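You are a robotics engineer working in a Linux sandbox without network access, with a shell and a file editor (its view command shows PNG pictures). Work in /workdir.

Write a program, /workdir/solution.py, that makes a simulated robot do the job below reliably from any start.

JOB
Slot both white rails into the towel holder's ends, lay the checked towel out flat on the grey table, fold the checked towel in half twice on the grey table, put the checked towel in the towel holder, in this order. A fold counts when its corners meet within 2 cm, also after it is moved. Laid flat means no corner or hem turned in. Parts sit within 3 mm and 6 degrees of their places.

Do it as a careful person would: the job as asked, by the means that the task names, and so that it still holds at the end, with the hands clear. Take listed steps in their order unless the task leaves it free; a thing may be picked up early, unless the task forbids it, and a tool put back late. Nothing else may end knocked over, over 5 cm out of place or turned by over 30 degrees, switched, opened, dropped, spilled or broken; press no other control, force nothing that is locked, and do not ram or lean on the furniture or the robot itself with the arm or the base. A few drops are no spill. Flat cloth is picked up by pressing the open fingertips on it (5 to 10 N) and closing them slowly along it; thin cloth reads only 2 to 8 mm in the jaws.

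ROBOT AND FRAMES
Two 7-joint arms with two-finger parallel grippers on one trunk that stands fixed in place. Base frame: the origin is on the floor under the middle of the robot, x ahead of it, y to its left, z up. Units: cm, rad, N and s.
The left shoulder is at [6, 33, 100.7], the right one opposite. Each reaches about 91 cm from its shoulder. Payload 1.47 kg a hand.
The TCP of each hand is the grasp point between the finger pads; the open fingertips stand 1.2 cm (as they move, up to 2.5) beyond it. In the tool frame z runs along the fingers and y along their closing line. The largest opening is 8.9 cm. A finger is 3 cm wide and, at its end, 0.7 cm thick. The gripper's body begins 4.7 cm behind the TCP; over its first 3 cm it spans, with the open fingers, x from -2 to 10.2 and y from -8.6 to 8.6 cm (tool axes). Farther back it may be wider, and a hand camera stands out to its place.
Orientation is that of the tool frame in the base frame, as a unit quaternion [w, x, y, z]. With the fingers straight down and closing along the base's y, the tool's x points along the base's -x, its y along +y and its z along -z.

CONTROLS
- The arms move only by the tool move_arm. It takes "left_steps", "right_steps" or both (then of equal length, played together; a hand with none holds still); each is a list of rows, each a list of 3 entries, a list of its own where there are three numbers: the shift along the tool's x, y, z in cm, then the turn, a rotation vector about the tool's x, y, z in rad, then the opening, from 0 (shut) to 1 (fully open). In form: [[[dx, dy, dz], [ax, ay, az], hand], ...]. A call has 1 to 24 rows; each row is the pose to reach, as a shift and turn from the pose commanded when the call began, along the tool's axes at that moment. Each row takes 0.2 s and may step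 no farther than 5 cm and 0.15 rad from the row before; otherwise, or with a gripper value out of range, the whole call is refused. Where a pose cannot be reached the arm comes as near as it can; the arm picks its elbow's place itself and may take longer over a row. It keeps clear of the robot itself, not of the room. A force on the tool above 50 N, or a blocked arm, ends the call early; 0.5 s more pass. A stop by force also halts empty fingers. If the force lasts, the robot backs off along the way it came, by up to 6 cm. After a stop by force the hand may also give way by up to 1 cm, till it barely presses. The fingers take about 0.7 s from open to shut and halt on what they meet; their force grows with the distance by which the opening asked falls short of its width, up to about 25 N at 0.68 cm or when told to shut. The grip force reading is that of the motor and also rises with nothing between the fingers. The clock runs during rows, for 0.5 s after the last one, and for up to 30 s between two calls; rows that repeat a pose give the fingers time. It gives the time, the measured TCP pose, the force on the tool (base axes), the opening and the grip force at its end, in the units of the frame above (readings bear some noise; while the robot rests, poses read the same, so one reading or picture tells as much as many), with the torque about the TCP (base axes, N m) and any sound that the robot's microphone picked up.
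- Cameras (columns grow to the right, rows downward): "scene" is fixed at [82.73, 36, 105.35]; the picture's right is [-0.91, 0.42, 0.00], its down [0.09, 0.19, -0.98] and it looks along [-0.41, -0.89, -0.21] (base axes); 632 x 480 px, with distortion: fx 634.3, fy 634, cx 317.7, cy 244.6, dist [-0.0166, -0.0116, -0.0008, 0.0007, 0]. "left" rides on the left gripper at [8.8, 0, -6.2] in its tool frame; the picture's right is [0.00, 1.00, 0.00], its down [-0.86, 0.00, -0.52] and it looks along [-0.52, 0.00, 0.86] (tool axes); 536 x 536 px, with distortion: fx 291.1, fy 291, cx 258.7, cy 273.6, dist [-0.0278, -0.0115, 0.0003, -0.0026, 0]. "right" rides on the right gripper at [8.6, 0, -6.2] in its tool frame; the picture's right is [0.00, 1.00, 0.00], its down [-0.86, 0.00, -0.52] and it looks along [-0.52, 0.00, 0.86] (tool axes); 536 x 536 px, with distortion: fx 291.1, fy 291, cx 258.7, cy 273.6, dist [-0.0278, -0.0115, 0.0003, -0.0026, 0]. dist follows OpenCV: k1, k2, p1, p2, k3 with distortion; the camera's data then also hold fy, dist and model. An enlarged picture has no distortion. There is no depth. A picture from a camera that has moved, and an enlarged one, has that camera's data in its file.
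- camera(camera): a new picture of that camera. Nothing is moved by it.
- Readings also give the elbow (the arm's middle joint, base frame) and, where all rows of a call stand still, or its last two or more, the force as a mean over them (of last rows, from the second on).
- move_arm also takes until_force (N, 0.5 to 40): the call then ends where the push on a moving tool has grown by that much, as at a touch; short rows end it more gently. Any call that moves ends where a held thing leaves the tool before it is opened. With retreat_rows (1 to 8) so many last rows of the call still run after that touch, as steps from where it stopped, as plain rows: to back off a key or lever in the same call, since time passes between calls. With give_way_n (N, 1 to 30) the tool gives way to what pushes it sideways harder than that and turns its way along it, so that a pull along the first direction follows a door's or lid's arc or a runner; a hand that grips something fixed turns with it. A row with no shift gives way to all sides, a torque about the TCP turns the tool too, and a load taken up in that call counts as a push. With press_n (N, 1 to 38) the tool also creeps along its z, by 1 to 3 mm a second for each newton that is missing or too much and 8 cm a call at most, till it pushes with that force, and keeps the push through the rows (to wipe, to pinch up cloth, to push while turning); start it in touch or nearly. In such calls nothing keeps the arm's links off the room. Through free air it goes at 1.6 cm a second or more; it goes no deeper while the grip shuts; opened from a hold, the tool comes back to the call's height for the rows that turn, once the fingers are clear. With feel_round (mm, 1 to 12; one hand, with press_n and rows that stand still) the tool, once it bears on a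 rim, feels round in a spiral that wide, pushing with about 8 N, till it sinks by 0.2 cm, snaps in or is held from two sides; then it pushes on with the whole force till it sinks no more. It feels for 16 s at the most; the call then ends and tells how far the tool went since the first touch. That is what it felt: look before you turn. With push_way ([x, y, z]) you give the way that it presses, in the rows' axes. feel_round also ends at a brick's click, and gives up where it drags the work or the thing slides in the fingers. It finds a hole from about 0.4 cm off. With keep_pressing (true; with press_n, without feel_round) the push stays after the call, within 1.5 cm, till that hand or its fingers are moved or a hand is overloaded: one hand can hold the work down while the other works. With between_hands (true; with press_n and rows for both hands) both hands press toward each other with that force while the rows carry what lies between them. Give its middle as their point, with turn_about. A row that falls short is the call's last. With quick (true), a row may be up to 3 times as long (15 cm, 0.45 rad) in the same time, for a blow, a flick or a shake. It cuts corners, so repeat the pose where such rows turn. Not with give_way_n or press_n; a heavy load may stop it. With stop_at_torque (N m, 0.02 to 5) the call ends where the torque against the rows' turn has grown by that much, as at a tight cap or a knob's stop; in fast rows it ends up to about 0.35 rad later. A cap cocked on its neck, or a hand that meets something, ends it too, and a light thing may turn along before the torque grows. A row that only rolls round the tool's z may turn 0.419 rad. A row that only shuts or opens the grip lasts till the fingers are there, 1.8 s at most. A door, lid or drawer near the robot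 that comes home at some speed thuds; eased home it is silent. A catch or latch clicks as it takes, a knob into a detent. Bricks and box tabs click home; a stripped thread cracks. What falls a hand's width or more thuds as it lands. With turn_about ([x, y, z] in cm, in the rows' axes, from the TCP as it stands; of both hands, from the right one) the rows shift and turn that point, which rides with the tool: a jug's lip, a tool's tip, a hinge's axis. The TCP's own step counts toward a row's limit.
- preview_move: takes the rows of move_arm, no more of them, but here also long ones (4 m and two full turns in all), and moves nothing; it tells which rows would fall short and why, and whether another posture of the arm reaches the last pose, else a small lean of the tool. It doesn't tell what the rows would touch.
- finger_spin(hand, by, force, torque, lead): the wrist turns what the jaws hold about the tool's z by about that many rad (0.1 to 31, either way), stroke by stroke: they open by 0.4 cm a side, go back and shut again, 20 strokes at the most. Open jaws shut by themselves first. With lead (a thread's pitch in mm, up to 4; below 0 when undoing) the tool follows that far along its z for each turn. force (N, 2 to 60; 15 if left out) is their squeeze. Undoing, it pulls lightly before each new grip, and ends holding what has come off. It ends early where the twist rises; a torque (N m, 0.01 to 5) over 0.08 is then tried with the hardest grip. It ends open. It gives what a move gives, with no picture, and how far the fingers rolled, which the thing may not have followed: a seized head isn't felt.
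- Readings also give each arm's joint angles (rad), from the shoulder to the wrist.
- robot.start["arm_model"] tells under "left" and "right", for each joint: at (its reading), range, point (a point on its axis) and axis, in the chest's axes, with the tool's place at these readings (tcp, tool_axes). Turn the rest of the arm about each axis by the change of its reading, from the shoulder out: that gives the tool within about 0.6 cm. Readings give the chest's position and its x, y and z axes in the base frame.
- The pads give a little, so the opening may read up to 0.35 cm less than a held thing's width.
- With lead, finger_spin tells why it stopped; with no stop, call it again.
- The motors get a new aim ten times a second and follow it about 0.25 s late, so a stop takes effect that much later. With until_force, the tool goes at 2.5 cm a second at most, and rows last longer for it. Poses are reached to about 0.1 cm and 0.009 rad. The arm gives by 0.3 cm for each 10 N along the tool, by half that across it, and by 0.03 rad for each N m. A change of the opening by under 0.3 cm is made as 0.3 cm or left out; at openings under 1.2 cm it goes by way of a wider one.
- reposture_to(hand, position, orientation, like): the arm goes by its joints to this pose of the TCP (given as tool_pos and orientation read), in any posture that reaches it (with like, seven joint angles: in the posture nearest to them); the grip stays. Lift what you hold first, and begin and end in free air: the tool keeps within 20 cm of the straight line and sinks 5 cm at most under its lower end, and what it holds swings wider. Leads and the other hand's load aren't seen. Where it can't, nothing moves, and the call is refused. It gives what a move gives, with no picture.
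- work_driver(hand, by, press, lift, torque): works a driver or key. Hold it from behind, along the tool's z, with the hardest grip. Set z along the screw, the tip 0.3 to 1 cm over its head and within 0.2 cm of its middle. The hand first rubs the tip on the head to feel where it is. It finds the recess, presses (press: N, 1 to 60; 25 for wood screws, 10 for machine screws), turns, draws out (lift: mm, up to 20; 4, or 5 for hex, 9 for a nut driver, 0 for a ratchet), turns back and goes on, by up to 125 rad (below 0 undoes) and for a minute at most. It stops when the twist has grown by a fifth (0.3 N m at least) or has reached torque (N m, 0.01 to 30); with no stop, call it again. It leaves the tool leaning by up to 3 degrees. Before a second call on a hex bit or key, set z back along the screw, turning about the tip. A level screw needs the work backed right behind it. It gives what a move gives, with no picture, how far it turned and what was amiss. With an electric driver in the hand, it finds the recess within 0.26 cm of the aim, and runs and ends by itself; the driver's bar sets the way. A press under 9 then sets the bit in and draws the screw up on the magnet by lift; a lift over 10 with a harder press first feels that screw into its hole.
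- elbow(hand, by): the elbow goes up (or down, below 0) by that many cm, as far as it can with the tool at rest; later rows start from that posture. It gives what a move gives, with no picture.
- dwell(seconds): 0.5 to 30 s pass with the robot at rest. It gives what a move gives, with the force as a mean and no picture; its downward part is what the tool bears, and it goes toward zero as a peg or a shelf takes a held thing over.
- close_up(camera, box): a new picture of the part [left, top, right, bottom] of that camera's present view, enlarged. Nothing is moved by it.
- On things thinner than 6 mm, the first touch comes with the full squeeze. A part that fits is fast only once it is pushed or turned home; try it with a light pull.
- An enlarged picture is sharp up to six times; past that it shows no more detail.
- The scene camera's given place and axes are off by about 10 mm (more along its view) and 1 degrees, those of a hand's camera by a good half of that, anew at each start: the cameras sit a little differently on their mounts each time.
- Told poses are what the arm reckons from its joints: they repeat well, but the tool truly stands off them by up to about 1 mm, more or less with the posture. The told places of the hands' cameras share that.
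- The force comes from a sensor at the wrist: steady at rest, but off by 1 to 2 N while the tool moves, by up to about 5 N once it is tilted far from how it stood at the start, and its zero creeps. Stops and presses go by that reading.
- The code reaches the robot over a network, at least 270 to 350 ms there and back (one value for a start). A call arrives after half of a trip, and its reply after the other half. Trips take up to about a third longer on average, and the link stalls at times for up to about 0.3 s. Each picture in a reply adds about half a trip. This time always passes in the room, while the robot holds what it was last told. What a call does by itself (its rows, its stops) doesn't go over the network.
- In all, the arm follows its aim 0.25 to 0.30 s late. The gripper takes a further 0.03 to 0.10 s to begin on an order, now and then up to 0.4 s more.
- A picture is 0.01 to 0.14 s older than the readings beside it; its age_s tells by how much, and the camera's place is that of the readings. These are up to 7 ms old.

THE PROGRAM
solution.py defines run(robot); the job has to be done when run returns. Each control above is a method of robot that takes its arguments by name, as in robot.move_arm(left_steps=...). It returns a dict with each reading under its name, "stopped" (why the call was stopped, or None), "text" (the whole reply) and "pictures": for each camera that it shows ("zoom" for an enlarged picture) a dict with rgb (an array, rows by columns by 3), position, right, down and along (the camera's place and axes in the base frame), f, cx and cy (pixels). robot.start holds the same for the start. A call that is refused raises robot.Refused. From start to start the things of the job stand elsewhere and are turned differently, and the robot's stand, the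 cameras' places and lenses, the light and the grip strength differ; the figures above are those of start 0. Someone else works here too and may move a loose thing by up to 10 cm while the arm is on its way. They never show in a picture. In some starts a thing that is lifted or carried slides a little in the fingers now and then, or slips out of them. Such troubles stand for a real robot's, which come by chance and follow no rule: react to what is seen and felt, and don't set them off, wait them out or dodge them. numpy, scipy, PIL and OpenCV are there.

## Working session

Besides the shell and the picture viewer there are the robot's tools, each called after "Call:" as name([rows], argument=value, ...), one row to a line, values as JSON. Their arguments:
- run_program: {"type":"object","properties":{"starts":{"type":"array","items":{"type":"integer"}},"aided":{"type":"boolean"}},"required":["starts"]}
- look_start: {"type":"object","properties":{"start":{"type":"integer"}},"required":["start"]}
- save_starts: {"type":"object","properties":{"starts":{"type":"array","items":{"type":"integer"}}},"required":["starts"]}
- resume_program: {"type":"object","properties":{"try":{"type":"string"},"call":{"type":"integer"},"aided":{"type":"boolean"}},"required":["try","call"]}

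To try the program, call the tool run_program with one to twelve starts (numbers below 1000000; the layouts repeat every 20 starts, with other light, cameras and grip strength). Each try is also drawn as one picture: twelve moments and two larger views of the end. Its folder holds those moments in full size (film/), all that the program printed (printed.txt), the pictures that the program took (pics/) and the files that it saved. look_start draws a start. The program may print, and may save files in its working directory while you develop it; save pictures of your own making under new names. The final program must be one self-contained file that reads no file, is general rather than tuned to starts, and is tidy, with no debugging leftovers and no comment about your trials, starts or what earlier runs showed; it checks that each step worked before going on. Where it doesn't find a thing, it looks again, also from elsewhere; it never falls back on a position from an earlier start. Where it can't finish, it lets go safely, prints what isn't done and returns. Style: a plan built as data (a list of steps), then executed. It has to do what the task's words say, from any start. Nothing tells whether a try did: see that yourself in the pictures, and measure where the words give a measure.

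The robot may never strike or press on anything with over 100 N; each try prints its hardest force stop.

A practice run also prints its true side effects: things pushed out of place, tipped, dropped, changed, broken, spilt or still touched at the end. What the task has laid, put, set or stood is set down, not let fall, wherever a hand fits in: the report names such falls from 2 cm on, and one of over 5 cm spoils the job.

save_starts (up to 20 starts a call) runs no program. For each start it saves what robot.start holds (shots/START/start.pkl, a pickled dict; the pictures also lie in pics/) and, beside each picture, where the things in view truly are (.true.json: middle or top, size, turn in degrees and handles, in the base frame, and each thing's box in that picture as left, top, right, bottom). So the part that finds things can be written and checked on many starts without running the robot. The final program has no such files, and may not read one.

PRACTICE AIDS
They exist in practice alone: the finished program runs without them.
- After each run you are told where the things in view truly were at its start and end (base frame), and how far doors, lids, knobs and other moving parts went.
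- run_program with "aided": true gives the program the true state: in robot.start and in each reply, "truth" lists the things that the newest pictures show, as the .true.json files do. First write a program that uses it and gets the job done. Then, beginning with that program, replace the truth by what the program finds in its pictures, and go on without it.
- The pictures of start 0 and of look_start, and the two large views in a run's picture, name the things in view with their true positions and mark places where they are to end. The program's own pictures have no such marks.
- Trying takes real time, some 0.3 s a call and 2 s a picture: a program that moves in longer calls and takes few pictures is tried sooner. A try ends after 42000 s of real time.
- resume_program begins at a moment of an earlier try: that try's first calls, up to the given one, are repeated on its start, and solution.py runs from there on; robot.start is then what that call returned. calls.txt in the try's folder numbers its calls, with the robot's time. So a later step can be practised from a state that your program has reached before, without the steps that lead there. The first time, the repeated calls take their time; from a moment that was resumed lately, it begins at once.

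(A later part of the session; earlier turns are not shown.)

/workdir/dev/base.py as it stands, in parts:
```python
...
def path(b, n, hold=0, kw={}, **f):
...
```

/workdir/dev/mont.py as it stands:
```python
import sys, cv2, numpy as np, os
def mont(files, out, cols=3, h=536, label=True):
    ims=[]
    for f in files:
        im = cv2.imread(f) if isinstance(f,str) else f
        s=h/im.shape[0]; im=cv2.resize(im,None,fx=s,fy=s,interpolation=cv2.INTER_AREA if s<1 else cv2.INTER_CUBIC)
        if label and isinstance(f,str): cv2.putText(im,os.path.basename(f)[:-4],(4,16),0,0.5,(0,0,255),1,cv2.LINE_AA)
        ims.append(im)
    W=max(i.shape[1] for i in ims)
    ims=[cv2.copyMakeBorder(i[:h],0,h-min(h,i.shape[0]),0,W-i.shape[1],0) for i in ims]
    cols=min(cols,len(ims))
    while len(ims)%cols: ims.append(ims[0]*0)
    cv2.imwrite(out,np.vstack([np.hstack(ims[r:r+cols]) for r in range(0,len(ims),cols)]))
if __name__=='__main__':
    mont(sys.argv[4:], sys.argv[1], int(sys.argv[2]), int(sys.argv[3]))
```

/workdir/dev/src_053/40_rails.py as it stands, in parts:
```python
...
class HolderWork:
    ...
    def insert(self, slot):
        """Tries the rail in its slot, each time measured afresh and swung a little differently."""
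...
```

View /workdir/tmp/m.png

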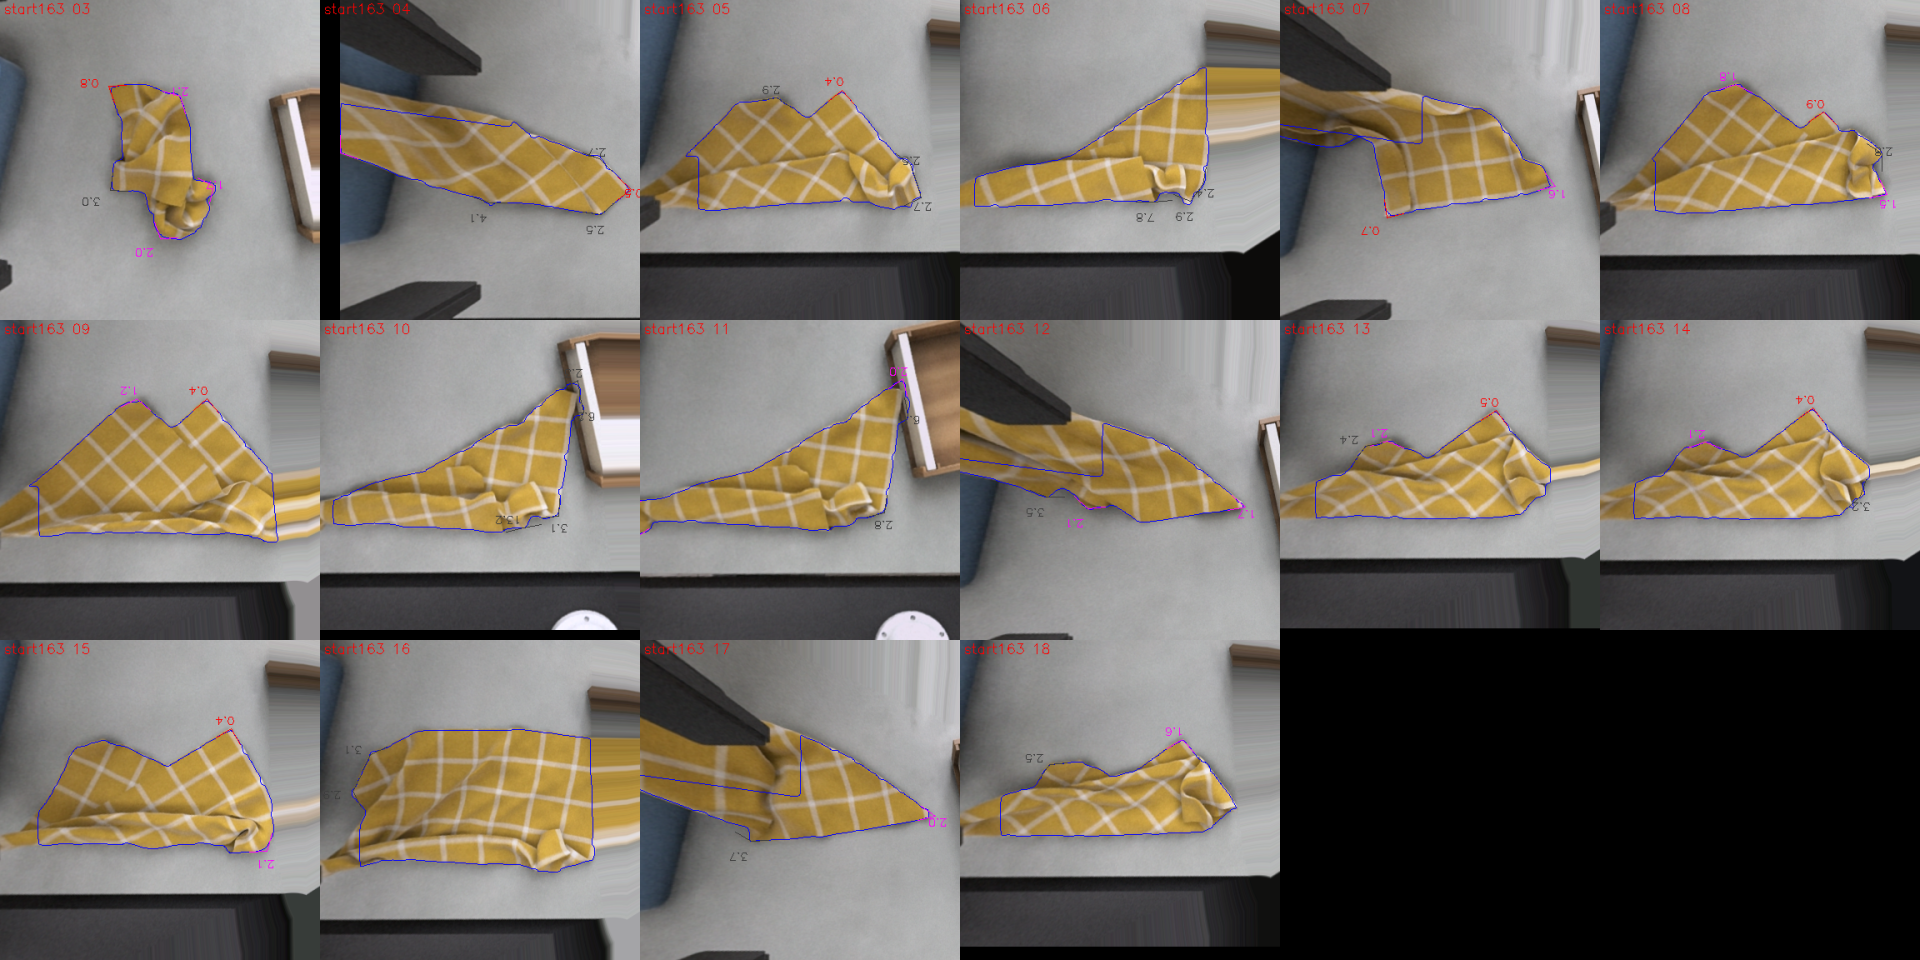

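```bash
cd /workdir; cat > dev/sc.py <<'E'
import sys,glob,cv2,os
sys.path.insert(0,'/workdir/dev')
from mont import mont
ims=[]
for r in sys.argv[1:]:
    r,_,sel=r.partition(':')
    fs=[f for f in sorted(glob.glob(f'/workdir/runs/{r}/pics/*scene.png')) if '/000_' not in f]
    if sel: fs=[fs[int(k)] for k in sel.split(',') if -len(fs)<=int(k)<len(fs)]
    for f in fs:
        im=cv2.imread(f); cv2.putText(im,r[-3:]+' '+os.path.basename(f)[:3],(5,30),0,1,(0,0,255),2); ims.append(im)
mont(ims,'/workdir/tmp/m.png',4,330 if len(ims)>4 else 400)
E
python3 dev/sc.py 056_start163; grep -A1 -E "^taut" runs/056_start163/log.txt | grep TRUTH | cut -c1-200
```

```text
   TRUTH [[1.9, -27.9, 30.9], [1.4, -7.0, 8.5], [-3.0, 29.6, 30.0], [-0.3, 5.2, 7.7]] [ 44.5  -11.33] 0.13 107.3 pairs [40.5 42.7 30.6 33.2 57.7 12.3]
   TRUTH [[1.6, -13.8, 4.4], [1.8, -14.0, 28.4], [-3.7, 29.6, 28.6], [0.2, -1.9, 18.8]] [ 45.27 -17.62] 0.12 106.8 pairs [18.7 43.9 24.  33.2 50.  15.5]
   TRUTH [[1.9, -28.0, 31.8], [1.6, -8.2, 9.7], [-3.9, 29.4, 29.3], [0.4, 6.8, 5.9]] [ 44.1 -11.4] 0.14 107.0 pairs [43.4 42.8 29.7 32.8 57.7 15.5]
   TRUTH [[2.8, -22.5, 20.8], [1.5, -7.9, 7.5], [-3.7, 27.2, 29.0], [-0.5, 3.2, 9.1]] [ 44.72 -14.75] 0.11 107.3 pairs [28.5 41.4 19.9 31.3 50.8 11.4]
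   TRUTH [[2.4, -15.4, 5.0], [1.5, -13.5, 28.5], [-3.8, 30.0, 28.6], [-0.0, -1.2, 20.5]] [ 45.25 -18.42] 0.12 107.1 pairs [21.2 43.8 23.6 32.4 51.5 14.7]
   TRUTH [[2.5, -27.0, 29.0], [2.7, -9.9, 11.0], [-2.3, 28.1, 32.1], [-2.8, 8.9, 13.1]] [ 44.05 -12.08] 0.18 107.7 pairs [39.6 43.8 24.8 27.  55.4 19.7]
   TRUTH [[1.1, -14.4, 20.9], [3.0, -14.7, 10.4], [-1.3, 22.6, 32.1], [-2.9, 6.5, 12.4]] [ 43.27 -11.8 ] 0.13 107.8 pairs [22.9 43.4 10.7 25.5 38.7 22.1]
   TRUTH [[-0.0, -20.5, 5.1], [4.5, -20.9, 28.2], [-0.8, 23.3, 32.0], [-3.6, 18.2, 10.0]] [ 42.83 -11.87] 0.11 107.6 pairs [39.2 44.7 23.5 22.8 51.4 43.9]
   TRUTH [[2.5, -27.0, 29.0], [2.8, -10.4, 10.4], [-2.5, 28.1, 32.0], [-2.6, 9.5, 12.5]] [ 44.35 -12.15] 0.17 107.6 pairs [40.4 44.5 24.9 26.9 55.4 20.7]
   TRUTH [[-1.1, -15.8, 23.1], [5.0, -14.4, 11.3], [-1.2, 23.5, 32.0], [-2.6, 6.6, 12.4]] [ 43.12 -12.55] 0.14 107.6 pairs [24.9 43.7 13.3 25.9 40.3 22.5]
```

View /workdir/tmp/m.png

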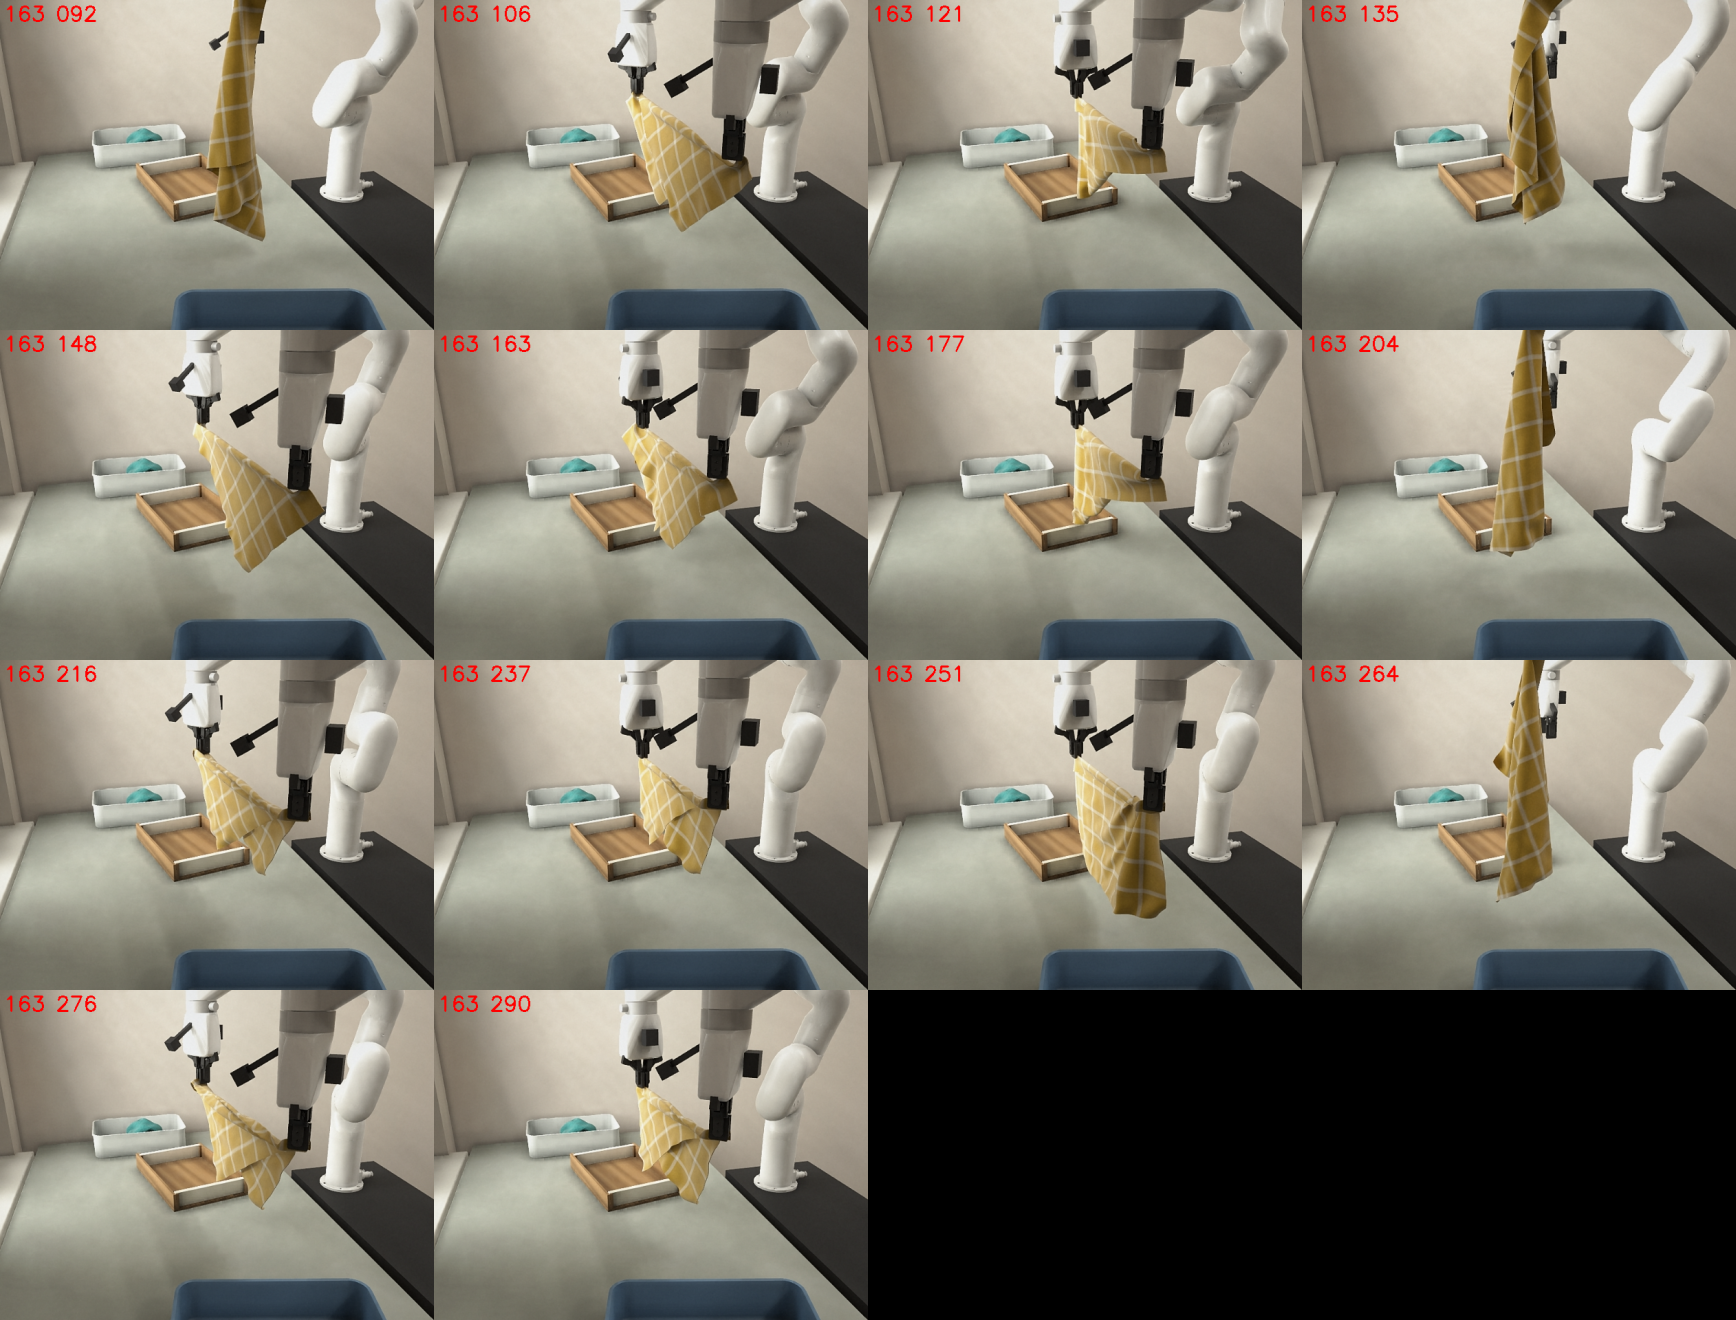

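```bash
cd /workdir; wc -l src/*; cat src/60_towel.py
```

```text
   76 src/00_head.py
  213 src/10_arms.py
  141 src/20_view.py
  287 src/30_holder.py
  285 src/40_rails.py
  243 src/50_cloth.py
  395 src/60_towel.py
  191 src/70_folds.py
   91 src/90_plan.py
 1922 total
# ---------------------------------------------------------------- spreading the towel

SIDE = {"left": 1, "right": -1}
PRESS = 7.0
PINCH_GAP, PINCH_DEPTH, PINCH_INSET = 4.3, 4.1, 1.7
HOVER_Z = TABLE_Z + 9
CORNER_DROP, HEM_DROP = 52.0, 47.0
CLOSEST_LOW, CLOSEST_HIGH, UPRIGHT_REACH = 22.0, 13.0, 70.5
EASY_TWIST = 1.7
CAMERAS_INWARD = {"left": PI / 2, "right": 3 * PI / 2}
Needs = collections.namedtuple("Needs", "turns zones spans")
LANE = Needs((-0.05, 0.55), (("anything", 7, (24, 24, 17, 17)), ("tall things", 3, (9, 33, 21, 21))),
             ((SHOULDER["left"], (22, 12), 46, 74), (SHOULDER["right"], (22, -12), 46, 74)))


class TowelHands:
    """The ways in which the hands take cloth up and let it go. turns holds each hand's yaw against the way ahead."""

    def __init__(self, arms):
        self.arms = arms
        self.turns = dict.fromkeys(HANDS, PI)

    def pair(self, spot, half, height, lean=0.0, gap=0.0):
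        """Both hands side by side across a spot, their fingertips so high over the table and leant so far ahead."""
        return {hand: fingertips_at(hand, at_height(spot.at(0, SIDE[hand] * half), TABLE_Z + height),
                                    spot.angle + self.turns[hand], gap, lean * heading(spot.angle)) for hand in HANDS}

    def work_jaws(self, hands, gaps, **options):
        """Takes the jaws through these openings; opening jaws keep their tips at one height."""
        start = {hand: (self.arms.pos(hand), self.arms.axes(hand)) for hand in hands}
        self.arms.play([{hand: (pos + axes[:, 2] * max(tip_length(gaps[0]) - tip_length(gap), 0), axes, gap)
                         for hand, (pos, axes) in start.items()} for gap in gaps], **options)

    def pinch(self, places, gap, least=0.17, **descent):
        """Presses the open fingertips on the cloth and closes them along it. places maps hands to a point and a yaw."""
        def over(z):
            return {hand: fingertips_at(hand, at_height(point, z), yaw, gap) for hand, (point, yaw) in places.items()}

        arms = self.arms
        arms.go(over(HOVER_Z), rest=1)
        arms.go(over(TABLE_Z + 0.4), step=1.2, **descent)
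        self.work_jaws(places, [gap, *np.linspace(gap, 1.4, 6), 0.0], press_n=PRESS)
        log("pinch", [(hand, arms.fingertips(hand), arms.width(hand), arms.force(hand)[2], arms.here(hand).lean) for hand in places])
        if min(arms.width(hand) for hand in places) < least:
            self.work_jaws(places, [0.0, *np.linspace(1.4, gap, 6), gap], press_n=PRESS)
            self.raise_hands(places, HOVER_Z)
            raise Missed("a pinch caught too little cloth")
        arms.holding |= set(places)

    def move(self, *legs, **options):
        """Moves with cloth in the jaws, and makes sure that it is still there."""
        whole_way = self.arms.go(*legs, **options)
        log("  moved", self.arms.readings["t"], [(hand, self.arms.fingertips(hand), self.arms.width(hand)) for hand in sorted(self.arms.holding)])
        if any(self.arms.width(hand) < 0.07 for hand in self.arms.holding):
            raise Slipped("the towel has left the jaws")
        return whole_way

    def release(self, hands):
        self.arms.holding -= set(hands)
        self.arms.go({hand: self.arms.shifted(hand, 0, PINCH_GAP) for hand in hands})
        self.raise_hands(hands)

    def withdraw(self, hands, gap=1.5, back=4.0):
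        """Opens the jaws a little and draws the fingers back along their length."""
        arms = self.arms
        arms.holding -= set(hands)
        arms.go({hand: arms.shifted(hand, 0, gap) for hand in hands})
        with contextlib.suppress(OutOfReach):
            arms.go({hand: arms.shifted(hand, -back * arms.axes(hand)[:, 2]) for hand in hands}, step=1)

    def raise_hands(self, hands, z=HOVER_Z + 6):
        arms = self.arms
        arms.go({hand: arms.shifted(hand, np.array([0, 0, max(0.0, z - arms.fingertips(hand)[2])])) for hand in hands})

    def swing(self, way, reach, rows):
        """Swings the hanging towel to and fro at its own pace, so that corners caught in its folds fall out."""
        start = {hand: (self.arms.pos(hand), self.arms.axes(hand)) for hand in self.arms.holding}
        self.arms.play([{hand: (pos + at_height(reach * math.sin(phase) * way, 0), axes, 0.0)
                         for hand, (pos, axes) in start.items()} for phase in np.arange(1, 3 * rows + 1) * 2 * PI / rows],
                       quick=True)
        self.arms.call("dwell", seconds=1.0)
        truth('scene')


class Spreader(TowelHands):
    """Finds the towel, opens it out and lays it flat."""

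    def __init__(self, arms, eye):
        super().__init__(arms)
< truncated lines 165-208 >
...n points the cloth at the other hand.

        The jaws close along an edge, as the weave runs.
        """
        lane, lead = self.lane, corner.inward
        if hand == "right":
            lead = max([lead, *corner.edges], key=lambda way: way @ (self.arms.fingertips("left")[:2] - corner.tip))
        for (along, across), half_turns in itertools.product((corner.edges, corner.edges[::-1]), (0, 1)):
            point = corner.tip + PINCH_DEPTH * along + (PINCH_INSET + extra) * across
            yaw = nearest_turn(angle_of(along) - PI / 2 + half_turns * PI, easy_yaw(hand, point), 2 * PI)
            aim = fingertips_at(hand, at_height(point, TABLE_Z), yaw, PINCH_GAP)
            tight = 1 - self.table.room(Spot(point, yaw).border(10.5, 4, 7.5, 7.5), "tall things").min()
            far = stretch(hand, aim.pos, orientation(yaw, aim.lean)) - WRIST_RANGE
            easy = easy_yaw(hand, lane.at(-8, SIDE[hand] * 14))
            wanted = nearest_turn(yaw + lane.angle - SIDE[hand] * PI / 2 - angle_of(lead), easy if hand == "left" else yaw, 2 * PI)
            held = np.clip(wanted, easy - EASY_TWIST, easy + EASY_TWIST)
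            yield (0.15 * (yaw - easy_yaw(hand, point))**2 + 12 * abs(aim.lean @ along) +
                   1.5 * aim.lean @ aim.lean + max(tight, 0) + max(far, 0) + max(2 - self.table.room(point), 0) +
                   abs(wanted - held) + 0.3 * abs(along @ lead)), point, yaw, held - lane.angle

    def pinch_corner(self, hand, find_corners):
        """Pinches the handiest corner that is found, if any; after a miss it looks again and reaches farther in."""
        for extra in (0.0, 0.8, 1.6):
            ways = [(2 * corner.flaw + cost, *way) for corner in find_corners() for cost, *way in self.corner_grips(hand, corner, extra)]
            if not ways:
                return False
            cost, point, yaw, self.turns[hand] = min(ways, key=lambda way: way[0])
            log("grip", hand, cost, point, yaw, self.turns[hand])
            with contextlib.suppress(Missed):
                self.pinch({hand: (point, yaw)}, PINCH_GAP)
                return True
        return False

    def tips(self, hand, point, height):
        return {hand: fingertips_at(hand, at_height(point, TABLE_Z + height), self.lane.angle + self.turns[hand], 0.0)}

    def abreast(self, ahead, half, height, lean=0.0):
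        """Both hands across the lane. They lean along it, and alike, as far as the reach of either needs."""
        spot, way = self.lane.moved(ahead), heading(self.lane.angle)
        needed = max(lean_to_reach(hand, at_height(spot.at(0, SIDE[hand] * half), TABLE_Z + height + 2.5), way=way) @ way
                     for hand in HANDS)
        return self.pair(spot, half, height, max(lean, min(needed, 0.8)))

    def distances(self, spot, half):
        """How far the hands would be from their shoulders, on either side of a spot."""
        return [np.linalg.norm(spot.at(0, SIDE[hand] * half) - SHOULDER[hand][:2]) for hand in HANDS]

    def nearest(self, ahead, half, least):
        """The place along the lane, no nearer than ahead, that keeps both hands so far from their shoulders."""
        while min(self.distances(self.lane.moved(ahead), half)) < least:
            ahead += 1
        return ahead

    def fetch(self, cloth):
        """Brings a towel that has fallen in or by the holder back to the lane."""
        arms = self.arms
        points, depth = cloth.chart.points[cloth.mask], ndimage.distance_transform_edt(cloth.mask)[cloth.mask]
        to_rim = abs((abs(self.holder.to_local(at_height(points, TABLE_Z))[:, :2]) - HOLDER_SIZE[:2] / 2).max(1))
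        point = points[np.argmax(np.minimum(depth * cloth.chart.cell, 4) + np.minimum(to_rim, 8))]
        self.pinch({"right": (point, closing_yaw("right", point, heading(self.holder.angle)))}, 6.0, until_force=5)
        self.turns["right"] = PI
        self.move({"right": arms.shifted("right", np.array([0, 0, 45]))}, self.tips("right", self.lane.at(-5, -5), 48), step=3)
        self.put_down()

    def heap_corners(self):
        """The corners of the towel as it lies. If it has been strung out, the end that hung lowest is a true one."""
        cloth = self.observe()
        if (abs(self.holder.to_local(at_height(cloth.centre, TABLE_Z))[:2]) < HOLDER_SIZE[:2] / 2 + 6).all():
            self.fetch(cloth)
            cloth = self.observe()
        self.arms.go({"right": PARKED["right"]})
        corners, tail = cloth.corners(), cloth.tip_toward(-heading(self.lane.angle))
        return corners + [replace(tail, flaw=min(tail.flaw, 1.2) if self.strung_out else 9.0)]

    def take_corner(self):
        if not self.pinch_corner("left", self.heap_corners):
            raise Trouble("no corner of the towel can be pinched")
        self.strung_out = False

    def trail_out(self):
        """Hangs the towel from the left hand and lowers it so that its lowest corner brushes along the table.

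        Gives a function that finds that corner.
        """
        middle, line = self.lane.at(-6), Spot(self.lane.at(-9, -3), self.lane.angle + 1.1).moved(26)
        self.arms.go({"right": PARKED["right"]})
        self.move({"left": self.arms.shifted("left", np.array([0, 0, 12]))}, self.tips("left", middle, CORNER_DROP + 5), step=3, rest=1)
        self.swing(left_of(outward("left", middle)), 12, 6)
        self.move(self.tips("left", line.at(-39), CORNER_DROP + 4), step=2.5, rest=3)
        self.move(self.tips("left", line.at(-37), CORNER_DROP), self.tips("left", line.at(-21), CORNER_DROP - 6),
                  self.tips("left", line.centre, 28), step=2.5)

        def tail():
            corner = self.glance(line.at(-28), 22).tip_toward(-heading(line.angle))
            log("tail", corner.tip, corner.flaw, np.linalg.norm(corner.tip - line.centre))
            return [corner] if np.linalg.norm(corner.tip - line.centre) > (17 if corner.flaw < TRUE_CORNER else 20) else []

        return tail

    def tauten(self, spot):
        """Draws the hands apart till the cloth between them pulls; gives half of a span that is just short of that."""
        self.move({"right": self.arms.shifted("right", np.array([0, 0, 8]))}, self.pair(spot, 11.3, 32), step=3)
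        self.move(self.pair(spot, 26, 32), step=0.5, until_force=4)
        span = np.linalg.norm(self.arms.fingertips("left") - self.arms.fingertips("right"))
        log("taut", span, self.arms.force("left"), self.arms.force("right"))
        truth('scene')
        return span / 2 - 0.5

    def lay_flaps(self, spot):
        """Lays what hangs between the hands on the table and frees the right hand.

        Gives a function that finds the corners which then lie open; the one nearer to the left hand ends its hem.
        """
        line = spot.moved(0, self.half - 24.5)
        path = [self.pair(line.moved(ahead), self.half, height) for ahead, height in ((9, 30), (7, 27), (-3, 22), (-14, 11))]
        if self.half < 22:
            path[:2] = [self.pair(line.moved(ahead), self.half, height) for ahead, height in ((14, 35), (11, 30))]
        self.move(path[0], step=2, rest=3)
        self.move(*path[1:], step=2.5)
        self.move({**self.tips("left", spot.at(-13, 24), 10), **self.tips("right", spot.at(-15, -11), 2)}, step=2.5)
        self.release(["right"])

        def flaps():
            corners = self.glance(spot.at(4, 1), 30).corners()
            log("flaps", [(np.round(spot.locate(c.tip), 1), c.flaw) for c in corners[:5]])
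            return [replace(corner, flaw=corner.flaw - 0.06 * spot.locate(corner.tip)[1]) for corner in corners
                    if corner.flaw < TRUE_CORNER + 0.4 and spot.locate(corner.tip)[0] > -5 and
                    np.linalg.norm(corner.tip - spot.at(-13, 24)) > 17]

        return flaps

    def take_hem(self):
        """The left hand keeps its corner, and the right tries the others till a hem is stretched between them."""
        spot, find_corners = self.lane.moved(self.nearest(-21, 11, CLOSEST_LOW) + 15), self.trail_out()
        for _ in range(6):
            if not self.pinch_corner("right", find_corners):
                find_corners = self.trail_out()
                continue
            self.half = self.tauten(spot)
            if self.half < TOWEL_WIDTH / 2:
                return
            find_corners = self.lay_flaps(spot)
        raise Trouble("no hem of the towel comes to hand")

    def hang(self):
        """Lifts the towel clear by both hands and swings it out."""
        self.move(self.abreast(-8, self.half, HEM_DROP + 1), step=3, rest=1)
        self.swing(heading(self.lane.angle), 7, 6)

    def lay_back(self):
        """Lays the towel down toward the robot, so that its free hem lies open; the rest piles up at the lane's near end."""
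        half, lane = self.half, self.lane
        self.hang()
        start = max(ahead for ahead in range(-20, 27) if max(self.distances(lane.moved(ahead), half)) < 73)
        run = min(start - 17 - self.nearest(-26, half, CLOSEST_LOW), 36)
        path = [(start - 3, 43.5), (start - 17, 38), (start - 17 - run, 38 - run), (start - 17 - run + min(36 - run, 6), 2)]
        self.move(self.abreast(start, half, HEM_DROP - 1), step=2.5, rest=3)
        truth('scene')
        self.move(*[self.abreast(ahead, half, height) for ahead, height in path], step=2.5)
        self.release(HANDS)
        self.where = lane.at(start - 15 - run / 2)

    def drag(self, spot, half, by, lean):
        """Presses the shut fingertips on the cloth on either side of a spot, and slides it so far ahead."""
        arms = self.arms
        arms.go(self.pair(spot, half, 4, lean), rest=1)
        arms.go(self.pair(spot, half, 0.3, lean), step=1.2)
        start = {hand: (arms.pos(hand), arms.axes(hand)) for hand in HANDS}
        arms.play([{hand: (pos + at_height(ahead * heading(spot.angle), 0), axes, 0.0) for hand, (pos, axes) in start.items()}
                   for ahead in [0, 0, 0, *np.linspace(0, by, 12)]], press_n=5)
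        log("dragged", [(hand, arms.fingertips(hand), arms.force(hand)) for hand in HANDS])
        self.withdraw(HANDS, 0.0)
        self.raise_hands(HANDS)

    def lean_for(self, spot, half, least):
        """The lean along the spot's direction with which both hands reach the table beside it."""
        way = heading(spot.angle)
        return max(least, *(lean_to_reach(hand, at_height(spot.at(0, SIDE[hand] * half), TABLE_Z + 2.5), way=way) @ way for hand in HANDS))

    def lay_away(self):
        """Lays the towel down away from the robot, brushes the held hem outward, and draws the towel straight by it."""
        half, lane = self.half, self.lane
        start = self.nearest(-33, half, CLOSEST_HIGH)
        end = max(start + 48, 15)
        lean = self.lean_for(lane.moved(end + 8), half, 0.45)
        self.move(self.abreast(start, half, 45), step=2, rest=3)
        truth('scene')
        self.move(self.abreast(start + 2, half, 42), self.abreast(start + 14, half, 36.5), self.abreast(end, half, 3, lean), step=2.5)
        self.move(self.abreast(end - 2.5, half, 0.7, lean), step=1.0)
        truth('scene')
        self.withdraw(HANDS)
        truth('scene')
        self.drag(lane.moved(end - 0.7), half, 8.5, lean)
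        self.where = lane.at(end - 15)

    def relay(self, cloth):
        """Takes the towel by its far hem and lays it out. A hem beyond the upright hands' reach is first drawn nearer."""
        hem = cloth.hem_toward(heading(self.lane.angle))
        if hem is None:
            raise Trouble("the towel's far hem does not lie open")
        insets = {hand: PINCH_INSET + 2.7 * (cloth.gap_to(hem.at(0, SIDE[hand] * TOWEL_WIDTH / 2)) > 1.2) for hand in HANDS}
        spot = hem.moved(-PINCH_DEPTH, (insets["right"] - insets["left"]) / 2)
        self.half, self.turns = (TOWEL_WIDTH - sum(insets.values())) / 2, dict(CAMERAS_INWARD)
        beyond = max(self.distances(spot, self.half)) - UPRIGHT_REACH
        log("relay", hem.centre, hem.angle, insets, beyond)
        self.arms.go(self.pair(spot.moved(-5), self.half + 2, 20, gap=PINCH_GAP))
        if beyond > 0:
            self.drag(spot.moved(-6), self.half, -1.3 * beyond - 1, self.lean_for(spot.moved(-6), self.half, 0.2))
            return
        self.pinch({hand: (spot.at(0, SIDE[hand] * self.half), spot.angle + self.turns[hand]) for hand in HANDS}, PINCH_GAP)
        self.half -= 0.2
        self.move(self.pair(spot.moved(-5), self.half, 12), step=3)
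        self.hang()
        self.lay_away()

    def is_flat(self, cloth):
        corners, stray = cloth.quadrangle()
        sides = np.linalg.norm(corners - np.roll(corners, -1, 0), axis=1)
        log("flat?", sides, stray, [cloth.gap_to(corner) for corner in corners], corners.ravel())
        return (stray < 1.0 and max(cloth.gap_to(corner) for corner in corners) < 0.75 and
                (abs(sides - [TOWEL_LENGTH + 0.3, TOWEL_WIDTH] * 2) < 1.2).all())

    def lay_flat(self):
        """Lays the towel down again and again, till it is seen to be flat."""
        for _ in range(7):
            cloth = self.observe()
            truth()
            if self.is_flat(cloth):
                return
            with contextlib.suppress(Missed):
                self.relay(cloth)
        raise Trouble("the towel does not come to lie flat")

    def string_out(self, hand):
        """Lays the towel that hangs from this hand along the lane, so that its lowest end lies open."""
        start, middle = self.nearest(-27, 0, CLOSEST_LOW), self.lane.at(-6)
        end = max(ahead for ahead in range(-20, 21) if np.linalg.norm(self.lane.at(ahead) - SHOULDER[hand][:2]) < 82)
        self.move(self.tips(hand, middle, CORNER_DROP + 5), step=3, rest=1)
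        self.swing(left_of(outward(hand, middle)), 12, 6)
        self.move(self.tips(hand, self.lane.at(start), CORNER_DROP + 4), step=2.5, rest=3)
        self.move(*[self.tips(hand, self.lane.at(ahead), height)
                    for ahead, height in ((start + 2, CORNER_DROP), (start + 18, CORNER_DROP - 7), (end, 2.5))], step=2.5)
        self.strung_out = True

    def put_down(self):
        """Frees the hands. If one still holds the towel, it first sets it down in the lane."""
        arms = self.arms
        keepers = [hand for hand in HANDS if hand in arms.holding and arms.width(hand) > 0.07][:1]
        arms.holding = set(keepers)
        others = [hand for hand in HANDS if hand not in keepers]
        self.release(others)
        arms.go({hand: PARKED[hand] for hand in others})
        self.where, self.turns = self.lane.centre, dict.fromkeys(HANDS, PI)
        for hand in keepers:
            tips = arms.fingertips(hand)
            with contextlib.suppress(Slipped):
                if tips[2] < TABLE_Z + 15 and self.table.room(tips) > 0:
                    self.move({hand: arms.shifted(hand, np.array([0, 0, TABLE_Z + 2.5 - tips[2]]))}, step=2.5)
                else:
                    self.string_out(hand)
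            self.release([hand])
```

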